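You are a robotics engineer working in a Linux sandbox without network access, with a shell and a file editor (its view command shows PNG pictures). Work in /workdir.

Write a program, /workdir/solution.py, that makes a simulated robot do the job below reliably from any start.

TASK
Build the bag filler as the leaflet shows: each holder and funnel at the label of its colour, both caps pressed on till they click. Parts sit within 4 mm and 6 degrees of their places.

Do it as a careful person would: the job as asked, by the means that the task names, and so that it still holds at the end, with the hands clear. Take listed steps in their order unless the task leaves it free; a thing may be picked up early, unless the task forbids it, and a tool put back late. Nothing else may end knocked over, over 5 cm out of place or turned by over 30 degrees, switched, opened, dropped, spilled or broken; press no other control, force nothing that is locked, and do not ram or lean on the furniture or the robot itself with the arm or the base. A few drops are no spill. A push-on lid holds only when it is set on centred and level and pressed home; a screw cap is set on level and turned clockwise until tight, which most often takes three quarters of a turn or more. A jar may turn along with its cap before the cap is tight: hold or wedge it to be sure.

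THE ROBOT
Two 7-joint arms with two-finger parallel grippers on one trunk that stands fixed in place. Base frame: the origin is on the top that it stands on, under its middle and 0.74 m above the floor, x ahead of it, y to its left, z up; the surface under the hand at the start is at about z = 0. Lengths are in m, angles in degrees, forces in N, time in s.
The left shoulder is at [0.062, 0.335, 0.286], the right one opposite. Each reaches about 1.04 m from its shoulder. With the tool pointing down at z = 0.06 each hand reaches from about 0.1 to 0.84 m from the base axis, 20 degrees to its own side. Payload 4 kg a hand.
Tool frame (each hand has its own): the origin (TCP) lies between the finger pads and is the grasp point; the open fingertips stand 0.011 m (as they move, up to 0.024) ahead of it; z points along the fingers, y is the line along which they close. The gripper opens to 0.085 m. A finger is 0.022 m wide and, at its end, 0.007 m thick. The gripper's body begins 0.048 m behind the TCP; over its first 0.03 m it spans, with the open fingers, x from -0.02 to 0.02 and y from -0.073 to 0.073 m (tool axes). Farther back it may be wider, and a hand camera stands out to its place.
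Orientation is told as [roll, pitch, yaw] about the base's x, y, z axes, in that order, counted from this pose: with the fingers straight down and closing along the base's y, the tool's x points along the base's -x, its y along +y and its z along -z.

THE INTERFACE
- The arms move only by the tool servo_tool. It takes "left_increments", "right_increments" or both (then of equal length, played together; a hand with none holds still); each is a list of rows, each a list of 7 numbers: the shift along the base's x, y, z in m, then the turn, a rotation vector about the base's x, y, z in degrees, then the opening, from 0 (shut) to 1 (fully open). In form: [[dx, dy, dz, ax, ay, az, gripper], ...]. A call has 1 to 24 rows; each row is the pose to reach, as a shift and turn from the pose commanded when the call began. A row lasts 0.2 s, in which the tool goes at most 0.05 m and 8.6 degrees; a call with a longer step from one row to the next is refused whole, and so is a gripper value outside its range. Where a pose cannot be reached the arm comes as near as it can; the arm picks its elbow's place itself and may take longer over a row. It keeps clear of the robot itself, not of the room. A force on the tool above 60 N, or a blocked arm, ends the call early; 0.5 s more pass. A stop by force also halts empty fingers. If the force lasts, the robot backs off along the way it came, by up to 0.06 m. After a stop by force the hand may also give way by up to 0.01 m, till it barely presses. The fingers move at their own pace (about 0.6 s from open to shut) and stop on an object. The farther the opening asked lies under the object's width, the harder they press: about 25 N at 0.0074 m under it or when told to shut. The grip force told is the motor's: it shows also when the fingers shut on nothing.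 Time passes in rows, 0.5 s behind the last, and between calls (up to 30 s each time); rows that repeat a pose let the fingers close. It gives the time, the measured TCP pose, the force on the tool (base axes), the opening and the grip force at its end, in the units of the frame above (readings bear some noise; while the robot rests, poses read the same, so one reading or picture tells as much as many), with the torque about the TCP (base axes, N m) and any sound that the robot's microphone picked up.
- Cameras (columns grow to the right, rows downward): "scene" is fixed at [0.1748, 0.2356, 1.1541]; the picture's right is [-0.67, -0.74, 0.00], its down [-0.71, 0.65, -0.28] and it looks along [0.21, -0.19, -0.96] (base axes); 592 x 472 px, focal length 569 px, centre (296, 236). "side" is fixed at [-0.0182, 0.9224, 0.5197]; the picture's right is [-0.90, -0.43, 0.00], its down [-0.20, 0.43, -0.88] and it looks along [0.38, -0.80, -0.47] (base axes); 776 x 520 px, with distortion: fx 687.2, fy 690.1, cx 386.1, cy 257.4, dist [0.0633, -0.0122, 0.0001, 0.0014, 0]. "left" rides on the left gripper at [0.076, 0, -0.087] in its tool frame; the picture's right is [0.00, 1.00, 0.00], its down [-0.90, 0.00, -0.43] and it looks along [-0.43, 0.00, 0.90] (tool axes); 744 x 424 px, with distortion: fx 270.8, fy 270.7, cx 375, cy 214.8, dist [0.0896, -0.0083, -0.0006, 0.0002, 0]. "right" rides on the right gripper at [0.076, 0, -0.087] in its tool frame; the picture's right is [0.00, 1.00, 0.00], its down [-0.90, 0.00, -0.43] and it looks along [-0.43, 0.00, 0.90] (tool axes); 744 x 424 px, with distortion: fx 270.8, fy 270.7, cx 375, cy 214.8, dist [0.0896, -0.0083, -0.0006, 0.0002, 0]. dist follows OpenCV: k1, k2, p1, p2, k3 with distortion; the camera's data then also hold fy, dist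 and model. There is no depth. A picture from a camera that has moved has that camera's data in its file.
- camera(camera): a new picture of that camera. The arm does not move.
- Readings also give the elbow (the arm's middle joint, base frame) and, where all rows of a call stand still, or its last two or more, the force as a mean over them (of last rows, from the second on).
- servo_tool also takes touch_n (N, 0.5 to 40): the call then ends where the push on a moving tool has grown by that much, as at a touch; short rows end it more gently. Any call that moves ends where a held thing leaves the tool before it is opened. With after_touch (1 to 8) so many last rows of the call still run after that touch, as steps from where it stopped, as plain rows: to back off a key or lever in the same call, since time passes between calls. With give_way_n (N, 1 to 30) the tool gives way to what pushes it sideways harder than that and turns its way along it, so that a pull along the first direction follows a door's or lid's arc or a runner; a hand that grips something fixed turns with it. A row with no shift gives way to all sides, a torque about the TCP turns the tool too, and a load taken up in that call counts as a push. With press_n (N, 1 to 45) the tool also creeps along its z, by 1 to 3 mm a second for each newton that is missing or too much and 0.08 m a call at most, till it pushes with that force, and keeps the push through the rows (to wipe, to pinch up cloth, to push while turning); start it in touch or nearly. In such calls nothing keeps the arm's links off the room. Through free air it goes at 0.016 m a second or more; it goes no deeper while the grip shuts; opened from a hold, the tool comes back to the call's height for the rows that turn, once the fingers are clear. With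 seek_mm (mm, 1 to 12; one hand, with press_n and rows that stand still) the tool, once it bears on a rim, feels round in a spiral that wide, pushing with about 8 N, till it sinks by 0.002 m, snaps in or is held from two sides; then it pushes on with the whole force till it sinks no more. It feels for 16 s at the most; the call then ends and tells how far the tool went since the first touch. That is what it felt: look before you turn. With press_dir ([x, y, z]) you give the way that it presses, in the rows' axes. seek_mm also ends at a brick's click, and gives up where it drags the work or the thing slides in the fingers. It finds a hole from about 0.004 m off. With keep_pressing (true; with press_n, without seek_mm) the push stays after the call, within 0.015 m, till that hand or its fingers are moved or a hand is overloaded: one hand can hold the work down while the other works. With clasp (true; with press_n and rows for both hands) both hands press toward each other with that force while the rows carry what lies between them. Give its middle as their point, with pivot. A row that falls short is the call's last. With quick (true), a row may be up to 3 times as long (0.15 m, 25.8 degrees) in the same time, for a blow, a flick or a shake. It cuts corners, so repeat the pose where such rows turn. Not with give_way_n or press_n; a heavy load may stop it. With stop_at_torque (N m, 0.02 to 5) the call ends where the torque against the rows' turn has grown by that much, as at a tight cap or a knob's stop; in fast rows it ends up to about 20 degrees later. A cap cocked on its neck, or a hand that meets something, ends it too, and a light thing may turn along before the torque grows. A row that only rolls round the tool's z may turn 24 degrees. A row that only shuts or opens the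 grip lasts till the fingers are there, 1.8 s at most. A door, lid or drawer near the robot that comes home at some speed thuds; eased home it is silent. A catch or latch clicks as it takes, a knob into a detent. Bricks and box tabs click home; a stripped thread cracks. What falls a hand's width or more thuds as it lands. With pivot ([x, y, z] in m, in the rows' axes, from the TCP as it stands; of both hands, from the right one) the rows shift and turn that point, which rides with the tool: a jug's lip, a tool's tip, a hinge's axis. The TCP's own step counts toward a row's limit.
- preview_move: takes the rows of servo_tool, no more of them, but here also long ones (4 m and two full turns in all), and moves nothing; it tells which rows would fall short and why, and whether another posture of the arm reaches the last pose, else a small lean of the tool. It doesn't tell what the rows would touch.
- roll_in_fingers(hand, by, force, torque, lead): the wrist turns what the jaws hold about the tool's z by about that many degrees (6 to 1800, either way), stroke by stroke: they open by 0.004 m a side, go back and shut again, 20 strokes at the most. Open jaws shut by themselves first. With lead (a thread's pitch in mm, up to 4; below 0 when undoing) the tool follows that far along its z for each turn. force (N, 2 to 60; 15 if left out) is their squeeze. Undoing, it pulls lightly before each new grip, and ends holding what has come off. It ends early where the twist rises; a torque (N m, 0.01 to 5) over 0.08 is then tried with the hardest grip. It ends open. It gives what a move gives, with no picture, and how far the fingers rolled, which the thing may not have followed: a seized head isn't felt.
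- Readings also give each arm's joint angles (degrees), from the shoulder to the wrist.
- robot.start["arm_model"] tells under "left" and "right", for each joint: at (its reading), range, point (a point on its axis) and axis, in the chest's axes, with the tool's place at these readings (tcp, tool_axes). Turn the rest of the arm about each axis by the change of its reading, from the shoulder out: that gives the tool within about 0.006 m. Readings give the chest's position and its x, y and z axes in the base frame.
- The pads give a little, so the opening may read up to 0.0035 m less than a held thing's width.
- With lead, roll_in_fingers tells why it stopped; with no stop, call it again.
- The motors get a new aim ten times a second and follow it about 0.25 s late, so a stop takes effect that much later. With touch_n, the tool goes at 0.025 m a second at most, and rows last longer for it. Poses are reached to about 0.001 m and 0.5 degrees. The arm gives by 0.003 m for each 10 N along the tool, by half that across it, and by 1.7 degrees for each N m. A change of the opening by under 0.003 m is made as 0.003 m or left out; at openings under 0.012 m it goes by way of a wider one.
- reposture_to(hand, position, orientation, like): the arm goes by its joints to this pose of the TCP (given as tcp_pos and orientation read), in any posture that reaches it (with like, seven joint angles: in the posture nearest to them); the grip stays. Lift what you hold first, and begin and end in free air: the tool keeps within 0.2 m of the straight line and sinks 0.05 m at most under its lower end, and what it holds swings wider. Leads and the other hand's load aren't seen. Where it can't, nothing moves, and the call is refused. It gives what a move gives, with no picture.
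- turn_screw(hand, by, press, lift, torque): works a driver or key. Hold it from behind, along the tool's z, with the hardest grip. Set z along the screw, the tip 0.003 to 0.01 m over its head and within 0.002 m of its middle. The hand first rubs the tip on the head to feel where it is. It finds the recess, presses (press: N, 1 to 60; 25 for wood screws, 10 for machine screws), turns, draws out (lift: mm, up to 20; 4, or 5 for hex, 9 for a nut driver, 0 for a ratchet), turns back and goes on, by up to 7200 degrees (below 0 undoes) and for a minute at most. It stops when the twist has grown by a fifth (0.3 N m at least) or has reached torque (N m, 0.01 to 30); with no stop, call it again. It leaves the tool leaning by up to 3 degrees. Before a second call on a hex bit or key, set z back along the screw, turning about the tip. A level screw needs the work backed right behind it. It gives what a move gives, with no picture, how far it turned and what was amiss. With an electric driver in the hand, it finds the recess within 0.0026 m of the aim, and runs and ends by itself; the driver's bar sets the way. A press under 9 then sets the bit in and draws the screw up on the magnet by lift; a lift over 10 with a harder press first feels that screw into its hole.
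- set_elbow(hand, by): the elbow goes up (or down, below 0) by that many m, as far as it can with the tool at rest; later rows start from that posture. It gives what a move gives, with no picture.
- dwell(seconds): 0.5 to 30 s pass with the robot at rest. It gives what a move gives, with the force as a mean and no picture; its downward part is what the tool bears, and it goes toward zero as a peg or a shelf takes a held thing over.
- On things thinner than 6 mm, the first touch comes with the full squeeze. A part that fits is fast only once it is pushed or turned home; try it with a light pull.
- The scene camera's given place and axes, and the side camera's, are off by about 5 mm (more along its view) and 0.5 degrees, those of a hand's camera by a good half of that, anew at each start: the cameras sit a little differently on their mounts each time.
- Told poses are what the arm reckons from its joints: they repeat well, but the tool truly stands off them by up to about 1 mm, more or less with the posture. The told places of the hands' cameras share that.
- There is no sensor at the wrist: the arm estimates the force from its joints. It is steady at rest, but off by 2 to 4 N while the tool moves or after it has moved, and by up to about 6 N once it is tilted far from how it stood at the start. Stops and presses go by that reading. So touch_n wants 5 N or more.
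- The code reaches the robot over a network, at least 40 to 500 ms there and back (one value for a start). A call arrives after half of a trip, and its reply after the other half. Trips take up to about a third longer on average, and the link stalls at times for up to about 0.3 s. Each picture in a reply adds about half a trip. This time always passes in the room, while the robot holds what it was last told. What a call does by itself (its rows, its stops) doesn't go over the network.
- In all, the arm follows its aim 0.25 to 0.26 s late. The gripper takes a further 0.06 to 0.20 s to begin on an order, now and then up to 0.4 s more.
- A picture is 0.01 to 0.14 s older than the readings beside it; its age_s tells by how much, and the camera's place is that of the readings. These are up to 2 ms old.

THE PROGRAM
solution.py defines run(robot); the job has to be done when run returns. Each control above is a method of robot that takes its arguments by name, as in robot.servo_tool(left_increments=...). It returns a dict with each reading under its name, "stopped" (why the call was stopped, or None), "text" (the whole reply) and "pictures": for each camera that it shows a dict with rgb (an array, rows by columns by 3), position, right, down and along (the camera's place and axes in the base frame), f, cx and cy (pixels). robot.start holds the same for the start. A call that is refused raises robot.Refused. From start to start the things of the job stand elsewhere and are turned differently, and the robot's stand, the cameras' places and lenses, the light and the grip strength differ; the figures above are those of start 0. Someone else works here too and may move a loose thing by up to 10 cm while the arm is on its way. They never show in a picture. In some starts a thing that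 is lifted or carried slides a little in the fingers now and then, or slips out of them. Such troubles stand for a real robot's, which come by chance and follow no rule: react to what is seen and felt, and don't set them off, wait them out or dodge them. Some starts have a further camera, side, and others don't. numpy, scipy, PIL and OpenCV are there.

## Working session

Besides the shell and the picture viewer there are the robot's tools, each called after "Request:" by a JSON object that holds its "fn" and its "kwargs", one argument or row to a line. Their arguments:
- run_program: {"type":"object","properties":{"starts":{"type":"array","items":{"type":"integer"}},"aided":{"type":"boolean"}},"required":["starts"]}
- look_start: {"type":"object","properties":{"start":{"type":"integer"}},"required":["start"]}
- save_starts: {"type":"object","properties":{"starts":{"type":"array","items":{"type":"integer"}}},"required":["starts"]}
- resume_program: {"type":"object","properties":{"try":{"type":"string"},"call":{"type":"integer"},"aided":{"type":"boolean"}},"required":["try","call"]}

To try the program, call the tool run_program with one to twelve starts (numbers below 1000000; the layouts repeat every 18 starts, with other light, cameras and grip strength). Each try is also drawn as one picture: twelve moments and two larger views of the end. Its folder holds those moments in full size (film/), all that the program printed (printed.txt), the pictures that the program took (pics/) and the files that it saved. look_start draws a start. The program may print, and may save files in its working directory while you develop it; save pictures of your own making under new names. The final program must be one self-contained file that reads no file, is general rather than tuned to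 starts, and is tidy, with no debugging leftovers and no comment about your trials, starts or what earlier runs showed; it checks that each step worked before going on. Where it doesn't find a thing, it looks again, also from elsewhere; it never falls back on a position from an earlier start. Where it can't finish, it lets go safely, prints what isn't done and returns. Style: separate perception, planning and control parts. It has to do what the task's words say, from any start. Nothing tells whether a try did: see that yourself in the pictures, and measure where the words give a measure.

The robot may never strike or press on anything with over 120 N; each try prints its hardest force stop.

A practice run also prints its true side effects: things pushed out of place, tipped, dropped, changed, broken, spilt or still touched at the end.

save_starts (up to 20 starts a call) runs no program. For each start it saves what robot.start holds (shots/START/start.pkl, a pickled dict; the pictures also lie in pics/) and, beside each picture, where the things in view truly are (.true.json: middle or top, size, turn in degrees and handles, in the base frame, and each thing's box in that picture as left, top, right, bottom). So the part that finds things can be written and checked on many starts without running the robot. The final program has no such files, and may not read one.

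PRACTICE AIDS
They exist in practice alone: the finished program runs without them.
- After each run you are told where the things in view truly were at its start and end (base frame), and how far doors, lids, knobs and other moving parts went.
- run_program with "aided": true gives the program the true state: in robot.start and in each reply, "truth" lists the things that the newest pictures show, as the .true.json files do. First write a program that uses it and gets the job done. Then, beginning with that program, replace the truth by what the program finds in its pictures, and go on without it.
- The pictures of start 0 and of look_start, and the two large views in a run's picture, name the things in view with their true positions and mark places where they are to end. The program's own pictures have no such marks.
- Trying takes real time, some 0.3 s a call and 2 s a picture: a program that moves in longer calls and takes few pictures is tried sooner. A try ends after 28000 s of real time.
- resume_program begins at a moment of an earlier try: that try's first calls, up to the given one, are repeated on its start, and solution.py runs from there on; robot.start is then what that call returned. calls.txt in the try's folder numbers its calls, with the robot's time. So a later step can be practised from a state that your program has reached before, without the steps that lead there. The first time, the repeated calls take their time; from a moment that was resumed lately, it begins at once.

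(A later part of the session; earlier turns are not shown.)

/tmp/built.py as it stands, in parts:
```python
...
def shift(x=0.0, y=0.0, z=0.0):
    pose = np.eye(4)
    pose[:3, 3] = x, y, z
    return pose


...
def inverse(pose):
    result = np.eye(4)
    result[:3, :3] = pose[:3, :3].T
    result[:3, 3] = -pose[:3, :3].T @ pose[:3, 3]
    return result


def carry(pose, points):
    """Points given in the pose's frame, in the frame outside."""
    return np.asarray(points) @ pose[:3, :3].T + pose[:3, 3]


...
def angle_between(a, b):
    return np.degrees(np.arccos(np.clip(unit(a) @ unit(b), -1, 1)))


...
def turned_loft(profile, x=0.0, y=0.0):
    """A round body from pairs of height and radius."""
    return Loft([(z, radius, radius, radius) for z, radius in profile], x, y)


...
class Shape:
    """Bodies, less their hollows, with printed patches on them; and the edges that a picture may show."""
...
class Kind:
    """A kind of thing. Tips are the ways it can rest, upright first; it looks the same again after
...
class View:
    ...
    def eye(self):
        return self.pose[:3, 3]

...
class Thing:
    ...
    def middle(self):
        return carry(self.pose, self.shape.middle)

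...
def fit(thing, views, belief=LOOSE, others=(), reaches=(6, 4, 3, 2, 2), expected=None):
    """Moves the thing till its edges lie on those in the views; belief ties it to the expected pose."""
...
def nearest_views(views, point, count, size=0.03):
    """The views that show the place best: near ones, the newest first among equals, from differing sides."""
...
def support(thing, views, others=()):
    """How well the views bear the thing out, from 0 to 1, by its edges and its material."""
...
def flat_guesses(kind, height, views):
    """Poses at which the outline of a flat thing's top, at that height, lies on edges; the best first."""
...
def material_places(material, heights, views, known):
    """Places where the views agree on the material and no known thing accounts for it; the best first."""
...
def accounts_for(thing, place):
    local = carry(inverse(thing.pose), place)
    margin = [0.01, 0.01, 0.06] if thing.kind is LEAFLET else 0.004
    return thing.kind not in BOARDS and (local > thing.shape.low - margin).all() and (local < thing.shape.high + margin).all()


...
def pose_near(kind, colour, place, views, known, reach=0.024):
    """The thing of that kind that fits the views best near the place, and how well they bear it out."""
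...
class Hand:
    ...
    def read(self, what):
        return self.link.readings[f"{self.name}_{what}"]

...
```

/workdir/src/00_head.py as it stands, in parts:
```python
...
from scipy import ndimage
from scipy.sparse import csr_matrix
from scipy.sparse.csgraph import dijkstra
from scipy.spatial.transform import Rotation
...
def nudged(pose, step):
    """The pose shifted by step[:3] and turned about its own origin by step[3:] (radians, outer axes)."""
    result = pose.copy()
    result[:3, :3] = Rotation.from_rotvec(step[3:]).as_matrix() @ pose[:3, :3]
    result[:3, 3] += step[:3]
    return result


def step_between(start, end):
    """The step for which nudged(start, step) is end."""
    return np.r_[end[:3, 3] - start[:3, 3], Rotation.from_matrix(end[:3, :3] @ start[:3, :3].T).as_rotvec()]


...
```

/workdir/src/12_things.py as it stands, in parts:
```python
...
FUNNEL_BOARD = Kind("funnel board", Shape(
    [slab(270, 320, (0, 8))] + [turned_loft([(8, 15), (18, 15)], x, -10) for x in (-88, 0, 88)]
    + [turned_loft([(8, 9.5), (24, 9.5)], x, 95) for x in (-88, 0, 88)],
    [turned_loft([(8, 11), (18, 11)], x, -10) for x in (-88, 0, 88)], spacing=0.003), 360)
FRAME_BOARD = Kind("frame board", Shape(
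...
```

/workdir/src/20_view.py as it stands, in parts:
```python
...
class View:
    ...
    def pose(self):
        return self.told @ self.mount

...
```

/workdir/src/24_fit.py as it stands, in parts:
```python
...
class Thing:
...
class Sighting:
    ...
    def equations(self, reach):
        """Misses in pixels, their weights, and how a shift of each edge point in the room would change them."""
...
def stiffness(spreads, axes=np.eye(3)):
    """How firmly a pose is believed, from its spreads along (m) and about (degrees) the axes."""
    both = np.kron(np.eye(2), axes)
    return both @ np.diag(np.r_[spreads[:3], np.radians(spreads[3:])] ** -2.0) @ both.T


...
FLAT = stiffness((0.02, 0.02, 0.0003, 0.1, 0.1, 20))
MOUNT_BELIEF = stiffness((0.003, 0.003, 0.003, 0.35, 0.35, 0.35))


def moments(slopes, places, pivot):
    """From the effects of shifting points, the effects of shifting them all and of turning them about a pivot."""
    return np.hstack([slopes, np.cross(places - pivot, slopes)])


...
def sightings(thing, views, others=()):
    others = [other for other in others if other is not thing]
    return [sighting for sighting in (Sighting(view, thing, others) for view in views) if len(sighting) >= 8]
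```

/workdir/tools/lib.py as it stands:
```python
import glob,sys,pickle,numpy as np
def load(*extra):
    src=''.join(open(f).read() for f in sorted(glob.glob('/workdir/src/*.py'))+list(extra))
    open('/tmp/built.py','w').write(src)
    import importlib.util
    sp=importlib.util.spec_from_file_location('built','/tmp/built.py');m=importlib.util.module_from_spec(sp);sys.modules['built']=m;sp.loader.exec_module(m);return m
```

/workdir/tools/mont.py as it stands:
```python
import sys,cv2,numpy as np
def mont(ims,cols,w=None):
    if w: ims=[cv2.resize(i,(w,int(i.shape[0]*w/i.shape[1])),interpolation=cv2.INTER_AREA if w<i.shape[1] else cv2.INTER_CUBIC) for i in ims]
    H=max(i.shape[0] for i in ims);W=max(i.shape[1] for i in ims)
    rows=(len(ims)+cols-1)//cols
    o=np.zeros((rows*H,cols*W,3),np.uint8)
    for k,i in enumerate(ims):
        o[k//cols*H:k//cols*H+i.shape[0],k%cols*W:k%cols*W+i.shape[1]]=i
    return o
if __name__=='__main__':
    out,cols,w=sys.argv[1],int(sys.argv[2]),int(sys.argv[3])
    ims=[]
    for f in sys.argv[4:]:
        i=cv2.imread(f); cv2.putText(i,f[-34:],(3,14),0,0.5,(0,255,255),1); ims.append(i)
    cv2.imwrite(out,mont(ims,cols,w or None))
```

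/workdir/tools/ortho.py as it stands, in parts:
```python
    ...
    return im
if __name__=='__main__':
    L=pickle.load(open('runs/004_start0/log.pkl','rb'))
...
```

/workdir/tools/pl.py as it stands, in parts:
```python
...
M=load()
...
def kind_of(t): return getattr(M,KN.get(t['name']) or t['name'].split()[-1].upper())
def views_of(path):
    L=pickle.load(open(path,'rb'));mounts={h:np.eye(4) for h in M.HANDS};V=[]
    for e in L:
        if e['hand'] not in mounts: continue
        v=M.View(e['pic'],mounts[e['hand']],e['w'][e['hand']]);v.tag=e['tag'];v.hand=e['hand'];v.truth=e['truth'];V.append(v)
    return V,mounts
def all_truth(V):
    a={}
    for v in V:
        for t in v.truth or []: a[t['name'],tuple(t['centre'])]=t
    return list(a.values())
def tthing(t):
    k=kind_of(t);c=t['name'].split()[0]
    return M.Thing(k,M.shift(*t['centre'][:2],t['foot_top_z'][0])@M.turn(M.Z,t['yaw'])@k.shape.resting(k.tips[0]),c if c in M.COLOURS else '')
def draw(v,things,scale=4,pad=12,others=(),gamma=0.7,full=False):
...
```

View /workdir/view/a.png

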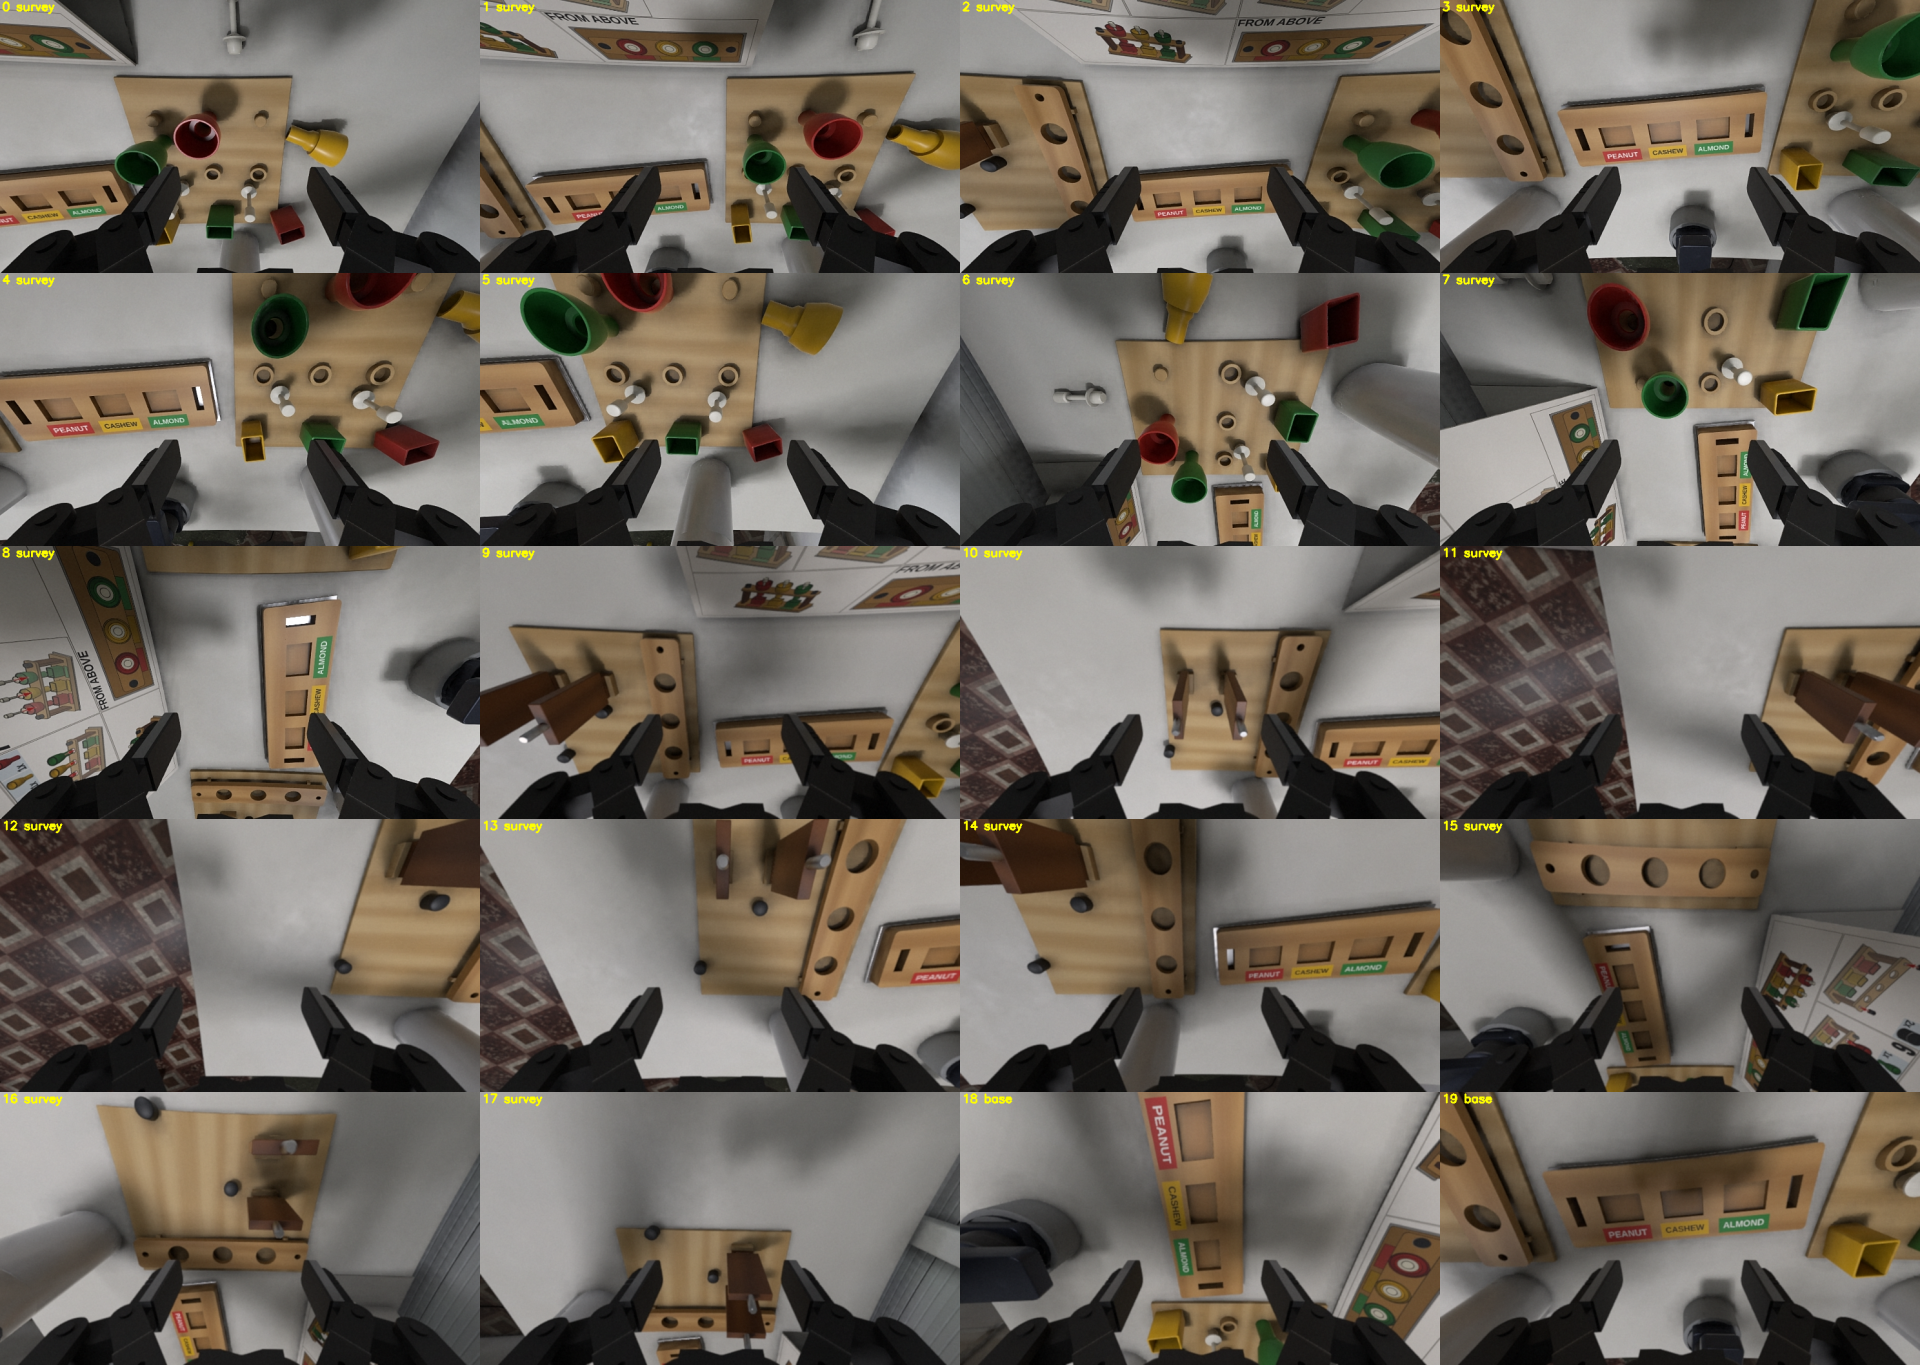

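```bash
cd /workdir && cat >> src/24_fit.py <<'EOF'
def calibrate(things, views, mounts, reaches=(9, 7, 5, 4, 3, 2, 2)):
    """Fits flat-lying things and the cameras' mounts together. Each view may be a little off by itself."""
    blocks = [*things, *mounts, *views]
    spans = {id(block): slice(6 * index, 6 * index + 6) for index, block in enumerate(blocks)}
    belief = block_diag(*[FLAT] * len(things), *[MOUNT_BELIEF] * len(mounts), *[VIEW_BELIEF] * len(views))
    expected = [thing.pose for thing in things] + [np.eye(4)] * len(mounts)
    for reach in reaches:
        poses = [thing.pose for thing in things] + list(mounts)
        offsets = np.concatenate([*map(step_between, expected, poses), np.zeros(6 * len(views))])
        matrix, vector = belief.copy(), -belief @ offsets
        for thing in things:
            for sighting in sightings(thing, views, things):
                view, (misses, weights, slopes, places) = sighting.view, sighting.equations(reach)
                rows = np.zeros((len(misses), len(vector)))
                rows[:, spans[id(thing)]] = moments(slopes, places, thing.pose[:3, 3])
                rows[:, spans[id(view)]] = rows[:, spans[id(view.mount)]] = \
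                    -moments(slopes, places, view.eye) @ np.kron(np.eye(2), view.told[:3, :3])
                matrix, vector = matrix + (rows.T * weights) @ rows, vector + (rows.T * weights) @ misses
        steps = np.linalg.solve(matrix, vector)
        for thing in things:
            thing.pose = nudged(thing.pose, steps[spans[id(thing)]])
        for mount in mounts:
            mount[:] = nudged(mount, steps[spans[id(mount)]])

EOF
python3 - <<'EOF'
import re
p='/workdir/src/24_fit.py';s=open(p).read()
s=s.replace("MOUNT_BELIEF = stiffness((0.003, 0.003, 0.003, 0.35, 0.35, 0.35))\n","MOUNT_BELIEF = stiffness((0.003, 0.003, 0.003, 0.35, 0.35, 0.35))\nVIEW_BELIEF = stiffness((0.0004, 0.0004, 0.0004, 0.05, 0.05, 0.05))\n")
s=s.replace("if len(sighting) >= 8]\n\ndef calibrate","if len(sighting) >= 8]\n\n\ndef calibrate")
open(p,'w').write(s)
p='/workdir/src/00_head.py';s=open(p).read()
s=s.replace("from scipy.sparse import csr_matrix\n","from scipy.linalg import block_diag\nfrom scipy.sparse import csr_matrix\n")
open(p,'w').write(s)
EOF
cat > tools/t_cal.py <<'EOF'
from pl import *
U=np.array([1000]*3+[57.3]*3)
for s in map(int,sys.argv[1:]):
    V,mounts=views_of(glob.glob(f'runs/*_start{s}/log.pkl')[-1] if s else 'runs/009_start0/log.pkl');T={t['name']:t for t in all_truth(V)}
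    S=[v for v in V if v.tag=='survey'];t0=time.time()
    things=[]
    for kind,h in ((M.BASE,0.026),(M.DECK,0.026),(M.FUNNEL_BOARD,0.008),(M.FRAME_BOARD,0.008)):
        things.append(M.Thing(kind,M.flat_guesses(kind,h,S)[0]))
    t1=time.time()
    M.calibrate(things,S,list(mounts.values()));t2=time.time()
    print(s,round(t1-t0,1),round(t2-t1,1),[(M.step_between(np.eye(4),m)*U).round(1).tolist() for m in mounts.values()])
    for t in things:
        tr=[tthing(u) for u in T.values() if kind_of(u) is t.kind]
        print('  ',t.kind.name,round(M.support(t,S,things),2),(M.step_between(tr[0].pose,t.pose)*U).round(1) if tr else t.pose[:3,3].round(3))
    M.calibrate(things,V,list(mounts.values()),(3,2,2))
    print('  all',[(M.step_between(np.eye(4),m)*U).round(1).tolist() for m in mounts.values()])
EOF
cd /workdir && python3 tools/t_cal.py 0 2 5 7 10 12
```

```text
0 5.7 4.6 [[1.2, 0.3, -5.3, -0.1, 0.0, -0.1], [0.3, 1.6, 0.8, 0.5, -0.1, -0.1]]
   base 0.82 [-0.1  0.3  2.4  0.   0.1 -0.4]
   deck 0.76 [-0.2  0.6  0.   0.   0.   0.4]
   funnel board 0.54 [-0.4 -0.6 -0.2  0.1 -0.1  0.1]
   frame board 0.59 [ 0.2  0.9 -0.3 -0.   0.2  0.2]
  all [[0.8, 0.5, -5.4, -0.0, 0.1, -0.2], [0.4, 1.6, 0.9, 0.5, -0.1, -0.1]]
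2 5.4 5.3 [[1.9, 1.7, -0.4, -0.1, -0.1, -0.1], [-1.3, 1.7, 0.7, 0.3, 0.1, -0.1]]
   base 0.7 [-0.1 -0.8  2.1 -0.   0.1  0.3]
   deck 0.68 [-0.2 -0.2 -0.1 -0.   0.   0. ]
   funnel board 0.47 [-0.8 -1.3 -0.3  0.2 -0.   0.2]
   frame board 0.55 [ 1.8 -0.3  0.3 -0.1  0.3  0.1]
  all [[1.6, 1.7, -0.5, -0.2, -0.1, -0.1], [-1.5, 1.9, 0.7, 0.4, 0.1, -0.1]]
5 4.2 4.4 [[-0.5, -0.2, -1.2, 0.2, -0.2, -0.2], [-1.1, 1.3, -2.1, 0.1, -0.1, -0.0]]
   base 0.66 [-0.6 -1.6  1.1 -0.2  0.   0.5]
   deck 0.61 [-0.5 -0.1  0.4 -0.   0.1 -0.3]
   funnel board 0.51 [-1.1 -0.7  0.6  0.1 -0.3  0.1]
   frame board 0.54 [-1.4  0.3 -0.2 -0.1  0.1 -0.3]
  all [[-0.8, -0.7, -0.9, 0.2, -0.1, -0.2], [-1.5, 1.7, -2.6, 0.1, -0.1, -0.0]]
7 5.6 5.3 [[-0.3, -1.1, 1.4, -0.1, 0.1, -0.1], [0.3, 1.7, -1.1, -0.2, 0.3, 0.0]]
   base 0.76 [ 0.3  0.5  2.1  0.1  0.1 -0.2]
   deck 0.65 [-0.0e+00  6.0e-01  1.0e-01 -1.0e-01 -1.0e-01  1.8e+02]
   funnel board 0.5 [ 0.3 -1.8 -0.2 -0.2 -0.2  0.1]
   frame board 0.49 [ 1.4  0.8 -0.1 -0.2  0.3  0.1]
  all [[-0.5, -1.6, 1.5, -0.1, 0.1, -0.1], [0.0, 1.7, -1.3, -0.3, 0.3, 0.1]]
10 5.9 6.3 [[1.1, -0.3, -3.7, 0.4, -0.2, 0.2], [0.3, 1.3, 2.2, 0.2, -0.2, -0.0]]
   base 0.73 [ 0.3 -0.8  2.4 -0.1  0.1  0.5]
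   deck 0.71 [-3.000e-01 -7.000e-01  1.000e-01 -1.000e-01  1.000e-01  1.798e+02]
   funnel board 0.51 [-0.8 -2.4 -0.4  0.1 -0.1  0.1]
   frame board 0.5 [ 2.1 -0.5 -0.2  0.1  0.3 -0.3]
  all [[1.0, -0.7, -4.0, 0.3, -0.2, 0.2], [0.2, 0.8, 2.5, 0.1, -0.2, -0.0]]
12 5.6 5.7 [[0.8, 2.0, 0.9, -0.2, -0.1, -0.3], [3.6, 1.2, 1.2, -0.2, -0.0, -0.1]]
   base 0.68 [ 1.2 -0.9  2.4  0.  -0.1 -0.1]
   deck 0.71 [ 0.5 -0.7  0.4  0.  -0.   0.3]
   funnel board 0.45 [ 1.5 -1.9 -0.2  0.1 -0.1  0.1]
   frame board 0.57 [ 0.1 -0.3 -0.6 -0.1 -0.2  0.3]
  all [[0.8, 2.5, 0.9, -0.1, -0.1, -0.3], [4.1, 1.5, 1.3, -0.2, -0.0, -0.1]]
```

```bash
cd /workdir && cat > tools/t_b.py <<'EOF'
from pl import *
V,mounts=views_of('runs/009_start10/log.pkl');S=[v for v in V if v.tag=='survey']
things=[M.Thing(kind,M.flat_guesses(kind,h,S)[0]) for kind,h in ((M.BASE,0.026),(M.DECK,0.026),(M.FUNNEL_BOARD,0.008),(M.FRAME_BOARD,0.008))]
M.calibrate(things,V,list(mounts.values()))
cv2.imwrite('view/a.png',mont([draw(V[i],[things[k]],900,others=things) for i,k in ((0,2),(6,2),(5,2),(16,3))],2))
EOF
rm -f view/a.png; python3 tools/t_b.py
```

```text
(no output)
```

View /workdir/view/a.png

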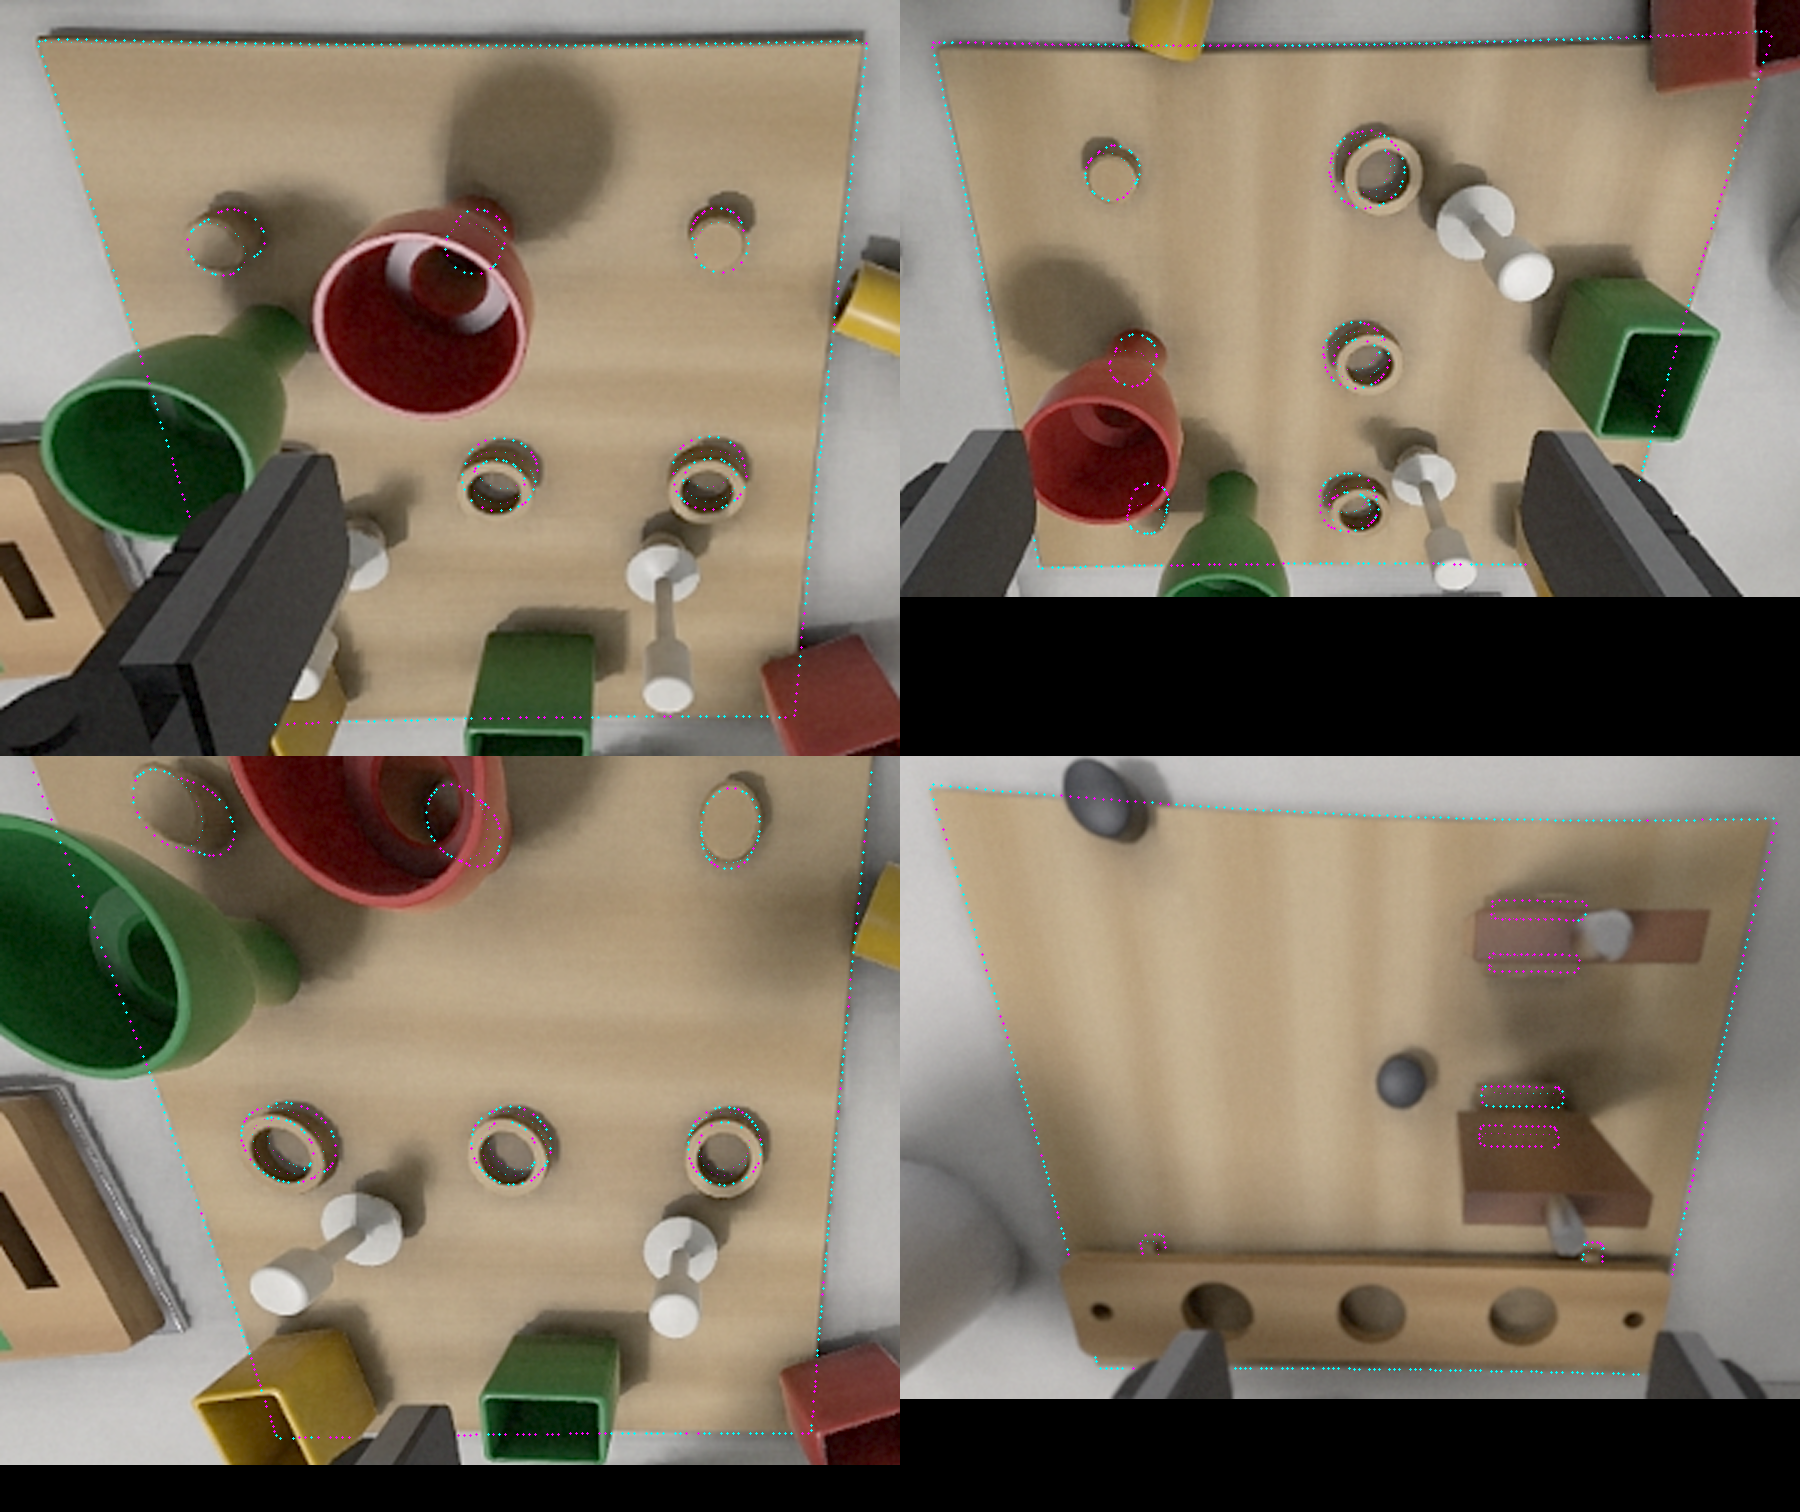

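```bash
cd /workdir && cat > tools/t_b.py <<'EOF'
from pl import *
U=np.array([1000]*3+[57.3]*3)
for s in (10,2,7):
    V,mounts=views_of(f'runs/009_start{s}/log.pkl');S=[v for v in V if v.tag=='survey']
    things=[M.Thing(kind,M.flat_guesses(kind,h,S)[0]) for kind,h in ((M.BASE,0.026),(M.DECK,0.026))]
    M.calibrate(things,V,list(mounts.values()));print([(M.step_between(np.eye(4),m)*U).round(1).tolist() for m in mounts.values()])
    T=all_truth(V);b=[tthing(u) for u in T if u['name']=='funnel board'][0];oth=[tthing(u) for u in T if u['tilt']<20 and 'board' not in u['name'] and 'leaflet' not in u['name']]
    for x in (-88,0,88):
        K=M.Kind('r',M.Shape([M.turned_loft([(19.9,15),(20,15)])],[M.turned_loft([(19.9,11),(20,11)])]),0)
        r=M.Thing(K,b.pose@M.shift(x/1000,-0.012));M.fit(r,M.nearest_views(V,r.middle,6),M.stiffness((.01,.01,.01,.1,.1,.1)),oth,(3,3,2,2,2))
        print('ring',(M.carry(M.inverse(b.pose),r.middle)*1000).round(1),round(M.support(r,M.nearest_views(V,r.middle,6),oth),2))
EOF
python3 tools/t_b.py
```

```text
[[0.8, -0.9, -3.7, 0.3, -0.2, 0.2], [-0.4, 0.9, 3.4, 0.1, -0.3, -0.0]]
ring [-88.3 -11.3  20. ] 0.47
ring [  0.3 -11.6  20.1] 0.46
ring [ 88.1 -12.   19.9] 0.35
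[[1.7, 1.9, -0.5, -0.1, -0.1, -0.1], [-0.4, 1.4, 0.8, 0.4, 0.0, -0.2]]
ring [-87.4 -13.2  19.4] 0.56
ring [  0.2 -12.7  19.7] 0.51
ring [ 88.2 -12.7  19.8] 0.5
[[-0.5, -1.6, 1.6, -0.1, 0.1, -0.1], [0.4, 2.2, -0.9, -0.2, 0.3, 0.1]]
ring [-87.9 -12.   20.2] 0.43
ring [ -0.2 -11.5  20.4] 0.41
ring [ 87.9 -12.2  19.5] 0.39
```

```bash
cd /workdir && python3 - <<'EOF'
p='/workdir/src/12_things.py';s=open(p).read()
s=s.replace("turned_loft([(8, 15), (18, 15)], x, -10)","turned_loft([(8, 15), (20, 15)], x, -12)").replace("turned_loft([(8, 11), (18, 11)], x, -10)","turned_loft([(8, 11), (20, 11)], x, -12)").replace("(24, 9.5)]","(25, 9.5)]")
open(p,'w').write(s)
EOF
cat > tools/t_find.py <<'EOF'
from pl import *
U=np.array([1000]*3+[57.3]*3)
def prep(s):
    V,mounts=views_of(sorted(glob.glob(f'runs/0[01][9012]_start{s}/log.pkl'))[-1]);S=[v for v in V if v.tag=='survey'];T=all_truth(V)
    things=[M.Thing(kind,M.flat_guesses(kind,h,S)[0]) for kind,h in ((M.BASE,0.026),(M.DECK,0.026),(M.FUNNEL_BOARD,0.008),(M.FRAME_BOARD,0.008))]
    M.calibrate(things[:2],[v for v in V if v.tag in('survey','base')],list(mounts.values()))
    for b in things[2:]: M.fit(b,S,M.FLAT,things)
    return V,S,T,things
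def near(T,p,name=None):
    t=min((t for t in T if 'board' not in t['name'] and (name is None or kind_of(t) is name)),key=lambda t:np.linalg.norm(np.subtract(t['centre'],p)));return t,np.subtract(p,t['centre'])*1000
if __name__=='__main__':
  for s in map(int,sys.argv[1:]):
    V,S,T,things=prep(s)
    lf=[tthing(t) for t in T if 'leaflet' in t['name']];things+=lf
    print('==',s)
    for m,hs in (('brown',(0.08,0.01)),('red',(0.07,0.03)),('yellow',(0.07,0.03)),('green',(0.07,0.03)),('black',(0.016,)),('white',(0.078,0.025,0.012))):
        t0=time.time();P=M.material_places(m,hs,S,things)
        print(m,round(time.time()-t0,1),len(P),[(near(T,p)[0]['name'][:12],int(np.linalg.norm(near(T,p)[1][:2]))) for p in P[:9]])
EOF
python3 tools/t_find.py 0 5 10 12
```

```text
== 0
brown 0.5 64 [('upright', 5), ('upright', 12), ('locking cap', 407), ('upright', 8), ('locking cap', 414), ('upright', 485), ('upright', 412), ('locking cap', 373), ('upright', 444)]
red 0.5 4 [('red bag hold', 2), ('red funnel', 11), ('filler leafl', 68), ('red funnel', 65)]
yellow 0.5 5 [('yellow bag h', 18), ('yellow bag h', 6), ('yellow funne', 16), ('yellow funne', 9), ('yellow funne', 70)]
green 0.5 5 [('green bag ho', 5), ('green funnel', 15), ('green funnel', 13), ('filler leafl', 108), ('filler leafl', 61)]
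black 0.3 12 [('yellow bag h', 257), ('yellow bag h', 306), ('green funnel', 172), ('locking cap', 4), ('red bag hold', 335), ('stopper', 291), ('locking cap', 112), ('locking cap', 2), ('red bag hold', 91)]
white 1.0 259 [('filler leafl', 64), ('filler leafl', 96), ('stopper', 2), ('stopper', 3), ('filler leafl', 26), ('green bag ho', 113), ('stopper', 1), ('yellow bag h', 217), ('filler leafl', 57)]
== 5
brown 0.5 55 [('upright', 2), ('upright', 8), ('locking cap', 448), ('locking cap', 477), ('upright', 474), ('locking cap', 532), ('upright', 441), ('locking cap', 390), ('locking cap', 444)]
red 0.5 8 [('red bag hold', 7), ('red funnel', 12), ('red funnel', 10), ('filler base', 72), ('red bag hold', 27), ('filler leafl', 68), ('red funnel', 65), ('filler base', 47)]
yellow 0.5 4 [('yellow bag h', 16), ('yellow funne', 23), ('yellow funne', 47), ('filler base', 44)]
green 0.5 6 [('green bag ho', 6), ('green funnel', 14), ('green funnel', 17), ('filler leafl', 104), ('filler leafl', 56), ('filler base', 100)]
black 0.3 21 [('yellow bag h', 293), ('green funnel', 162), ('yellow bag h', 336), ('red bag hold', 269), ('yellow bag h', 379), ('locking cap', 1), ('red bag hold', 246), ('locking cap', 1), ('locking cap', 243)]
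white 1.1 308 [('filler leafl', 62), ('stopper', 2), ('filler leafl', 96), ('stopper', 2), ('filler leafl', 27), ('stopper', 1), ('green bag ho', 162), ('yellow bag h', 256), ('green bag ho', 127)]
== 10
brown 0.5 46 [('upright', 2), ('upright', 13), ('locking cap', 322), ('upright', 441), ('locking cap', 342), ('upright', 503), ('locking cap', 274), ('upright', 439), ('locking cap', 394)]
red 0.5 9 [('red bag hold', 6), ('red bag hold', 20), ('red funnel', 12), ('filler leafl', 158), ('filler leafl', 51), ('filler base', 118), ('filler leafl', 106), ('locking cap', 338), ('locking cap', 365)]
yellow 0.5 5 [('yellow bag h', 22), ('yellow funne', 20), ('yellow bag h', 10), ('filler base', 33), ('filler base', 15)]
green 0.5 8 [('green bag ho', 6), ('green bag ho', 16), ('green funnel', 13), ('filler leafl', 50), ('filler leafl', 116), ('filler leafl', 90), ('yellow bag h', 119), ('filler leafl', 82)]
black 0.2 25 [('filler base', 197), ('stopper', 177), ('filler base', 266), ('filler base', 234), ('funnel deck', 183), ('red bag hold', 267), ('locking cap', 4), ('filler leafl', 214), ('filler leafl', 236)]
white 0.9 302 [('filler leafl', 53), ('filler leafl', 87), ('stopper', 0), ('stopper', 2), ('filler leafl', 100), ('filler base', 146), ('green bag ho', 116), ('stopper', 28), ('filler leafl', 78)]
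== 12
brown 0.5 55 [('upright', 5), ('upright', 4), ('locking cap', 343), ('upright', 34), ('upright', 372), ('locking cap', 355), ('locking cap', 290), ('locking cap', 347), ('locking cap', 325)]
red 0.5 12 [('red bag hold', 2), ('red funnel', 13), ('red funnel', 13), ('locking cap', 347), ('red funnel', 79), ('locking cap', 373), ('locking cap', 342), ('locking cap', 319), ('filler leafl', 119)]
yellow 0.5 3 [('yellow bag h', 14), ('yellow funne', 10), ('yellow funne', 55)]
green 0.5 4 [('green bag ho', 5), ('green funnel', 16), ('green funnel', 4), ('filler leafl', 56)]
black 0.3 34 [('yellow bag h', 223), ('green funnel', 205), ('locking cap', 185), ('yellow bag h', 315), ('yellow bag h', 268), ('locking cap', 5), ('stopper', 342), ('locking cap', 2), ('locking cap', 141)]
white 1.0 279 [('stopper', 4), ('filler leafl', 35), ('stopper', 2), ('stopper', 1), ('filler leafl', 89), ('yellow bag h', 180), ('red bag hold', 180), ('filler leafl', 55), ('green bag ho', 276)]
```

```bash
cd /workdir && cat > tools/t_find2.py <<'EOF'
from t_find import *
def on_table(p,back,side,lf):
    if not(0.03<p[0]<back-0.02 and side+0.02<p[1]<side+1.47): return False
    if p[0]<0.09 and abs(p[1])<0.07 or np.hypot(p[0]-0.06,abs(p[1])-0.33)<0.06: return False
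    return not(p[0]>back-0.205 and abs(p[1]-lf.middle[1])<0.215)
for s in map(int,sys.argv[1:]):
    V,S,T,things=prep(s)
    lf=[tthing(t) for t in T if 'leaflet' in t['name']];things+=lf;back=lf[0].middle[0]+0.1;side=lf[0].middle[1]-0.75
    print('==',s)
    for kind,m,hs,n in ((M.UPRIGHT,'brown',(0.08,0.01),2),*[(k,c,h,1) for k,h in ((M.FUNNEL,(0.07,0.03)),(M.HOLDER,(0.035,0.02))) for c in M.COLOURS],(M.CAP,'black',(0.016,),2),(M.STOPPER,'white',(0.078,0.025,0.012),3)):
        t0=time.time();P=[p for p in M.material_places(m,hs,S,things) if on_table(p,back,side,lf[0])];out=[];found=[]
        for p in P[:(14 if m=='white' else 5)]:
            if any(M.accounts_for(t,p) for sc,t in found if sc>0.5): out.append('-');continue
            sc,t=M.pose_near(kind,m,p,S,things)
            if t is None: out.append('x');continue
            u,d=near(T,t.middle,kind);found.append((sc,t));ok=np.linalg.norm(d[:2])<12
            out.append(f"{sc:.2f}"+(f"*{np.round(d).astype(int).tolist()}t{M.angle_between(t.pose[:3,2],M.Z):.0f}/{u['tilt']}" if ok else ''))
        keep=[]
        for sc,t in sorted(found,key=lambda a:-a[0]):
            if len(keep)<n and all(np.linalg.norm(t.middle-o.middle)>0.02 for o in keep): keep.append(t)
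        things+=keep
        print(kind.name,m,round(time.time()-t0,1),len(P),' '.join(out))
EOF
python3 tools/t_find2.py 0 5 & python3 tools/t_find2.py 10 12 > /tmp/o2; wait; cat /tmp/o2
```

```text
== 0
== 10Traceback (most recent call last):
  File "/workdir/tools/t_find2.py", line 14, in <module>
    sc,t=M.pose_near(kind,m,p,S,things)
         ~~~~~~~~~~~^^^^^^^^^^^^^^^^^^^
  File "/tmp/built.py", line 742, in pose_near
    for pose in resting_guesses(kind, place, floor_heights(place, known))), key=lambda pair: -pair[0])
                                             ~~~~~~~~~~~~~^^^^^^^^^^^^^^
  File "/tmp/built.py", line 725, in floor_heights
    return [0.0] * (beyond > -0.02) + [BOARD_TOP] * (beyond < 0.03)
           ~~~~~~^~~~~~~~~~~~~~~~~~
TypeError: can't multiply sequence by non-int of type 'numpy.bool'
Traceback (most recent call last):
  File "/workdir/tools/t_find2.py", line 14, in <module>
    sc,t=M.pose_near(kind,m,p,S,things)
         ~~~~~~~~~~~^^^^^^^^^^^^^^^^^^^
  File "/tmp/built.py", line 742, in pose_near
    for pose in resting_guesses(kind, place, floor_heights(place, known))), key=lambda pair: -pair[0])
                                             ~~~~~~~~~~~~~^^^^^^^^^^^^^^
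  File "/tmp/built.py", line 725, in floor_heights
    return [0.0] * (beyond > -0.02) + [BOARD_TOP] * (beyond < 0.03)
           ~~~~~~^~~~~~~~~~~~~~~~~~
TypeError: can't multiply sequence by non-int of type 'numpy.bool'
```

```bash
cd /workdir && sed -i 's/return \[0.0\] \* (beyond > -0.02) + \[BOARD_TOP\] \* (beyond < 0.03)/return [height for height, possible in ((0.0, beyond > -0.02), (BOARD_TOP, beyond < 0.03)) if possible]/' src/28_find.py && sed -i "s#open('/tmp/built.py','w').write(src)#import os;fn=f'/tmp/built{os.getpid()}.py';open(fn,'w').write(src)#; s#spec_from_file_location('built','/tmp/built.py')#spec_from_file_location('built',fn)#" tools/lib.py; export OMP_NUM_THREADS=1; python3 tools/t_find2.py 0 5 & python3 tools/t_find2.py 10 12 > /tmp/o2; wait; cat /tmp/o2
```

```text
== 0
upright brown 5.0 17 0.76*[-1, 0, 0]t0/0 0.77*[0, 1, 0]t0/0 - 0.36 x
funnel red 3.6 3 0.31 0.45*[1, 0, 0]t2/0 x
funnel yellow 5.4 5 0.33 0.34 0.81*[0, 1, -1]t0/0 - 0.24
funnel green 4.0 3 0.32 0.82*[0, 1, 0]t0/0 -
holder red 6.5 3 0.61*[2, 0, -1]t96/13 0.21 0.02
holder yellow 4.8 4 0.81*[0, 0, 0]t0/0 - 0.25 0.00
holder green 5.3 2 0.63*[0, 0, 1]t173/12 0.38
cap black 2.7 2 0.96*[-1, 1, 0]t1/0 0.94*[-1, 0, 0]t0/0
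stopper white 12.0 142 0.82*[0, 0, 0]t0/0 0.83*[0, 0, 0]t0/0 0.86*[0, 0, 0]t0/0 0.17 x 0.19 0.19 0.19 x 0.30 0.19 0.19 0.31 x
== 5
upright brown 5.1 14 0.67*[-1, 0, 0]t0/0 0.60*[-1, 0, 0]t1/0 0.25 0.39 x
funnel red 5.7 7 0.32 0.66*[0, 0, -1]t1/0 - 0.27 0.31
funnel yellow 5.1 4 0.34 0.59*[-1, -1, -2]t78/77 0.29 0.27
funnel green 4.4 4 0.34 0.51*[1, -2, -1]t1/0 - 0.32
holder red 4.6 3 0.66*[1, 0, 1]t92/90 0.21 0.05
holder yellow 3.8 2 0.71*[0, -1, 0]t0/0 0.28
holder green 3.3 2 0.66*[0, 0, 1]t179/0 0.27
cap black 3.7 10 0.43 0.93*[0, -1, 0]t1/0 0.95*[0, -1, 0]t1/0 0.38 0.37
stopper white 10.0 177 0.69*[0, 0, 0]t0/0 0.71*[0, 0, 0]t0/0 0.77*[0, 0, 0]t0/0 0.27 0.27 0.25 0.19 0.31 0.34 x x x 0.30 x
== 10
upright brown 7.2 10 0.60*[0, 1, 0]t0/0 0.55*[1, 0, 0]t0/0 x 0.26 0.17
funnel red 6.4 4 0.33 0.34 0.74*[0, 0, 0]t0/0 0.15
funnel yellow 8.2 5 0.32 0.78*[0, -1, 0]t77/77 0.30 0.34 0.26
funnel green 6.9 4 0.36 0.34 0.74*[0, 0, 0]t0/0 0.28
holder red 6.0 3 0.56*[-4, -3, -4]t177/12 0.28 0.06
holder yellow 4.5 3 0.79*[-1, 0, -2]t179/0 - 0.25
holder green 5.3 2 0.72*[-1, 0, 0]t0/0 0.39
cap black 4.1 13 0.41 0.35 0.93*[0, 0, 0]t0/0 0.30 0.92*[0, 0, 0]t0/0
stopper white 9.4 144 0.80*[0, 0, 0]t0/0 0.81*[0, 0, 0]t0/0 0.24 0.50*[-4, 0, 0]t96/97 x 0.19 0.19 0.24 - 0.24 0.18 x 0.27 0.30
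== 12
upright brown 5.1 23 0.68*[0, -1, 0]t0/0 0.74*[0, -1, -1]t0/0 0.40*[1, -9, 0]t0/0 x 0.24
funnel red 3.7 4 0.36 0.67*[1, 0, 0]t0/0 - 0.36
funnel yellow 3.7 3 0.29 0.68*[1, 0, 0]t0/0 0.28
funnel green 2.7 3 0.34 0.68*[1, 0, 0]t0/0 -
holder red 3.8 3 0.65*[2, -1, -1]t178/0 0.24 0.00
holder yellow 5.9 6 0.67*[1, 0, 0]t1/0 - 0.17 0.02 0.00
holder green 3.3 2 0.73*[1, -1, -1]t179/0 0.27
cap black 3.3 8 0.88*[3, -1, 0]t91/86 0.92*[1, -1, -1]t2/0 0.29 0.37 0.30
stopper white 9.9 169 0.71*[1, 0, 0]t0/0 0.73*[1, 0, 0]t0/0 0.71*[1, 0, 0]t0/0 0.30 0.25 x 0.28 0.24 0.20 x x 0.18 0.35 0.26
```

```bash
cd /workdir && cat > tools/t_b.py <<'EOF'
from t_find import *
ims=[]
for s,names in ((0,('red funnel','red bag holder','green bag holder')),(10,('red bag holder','stopper'))):
    V,S,T,things=prep(s)
    for n in names:
        u=max((t for t in T if t['name']==n),key=lambda t:t['tilt']);k=kind_of(u);c=n.split()[0].replace('stopper','white')
        sc,t=M.pose_near(k,c,np.array(u['centre']),S,things)
        for v in M.nearest_views(S,t.middle,6): ims.append(draw(v,[t],300))
cv2.imwrite('view/a.png',mont([i for i in ims if i is not None],6))
EOF
rm -f view/a.png; python3 tools/t_b.py
```

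```text
(no output)
```

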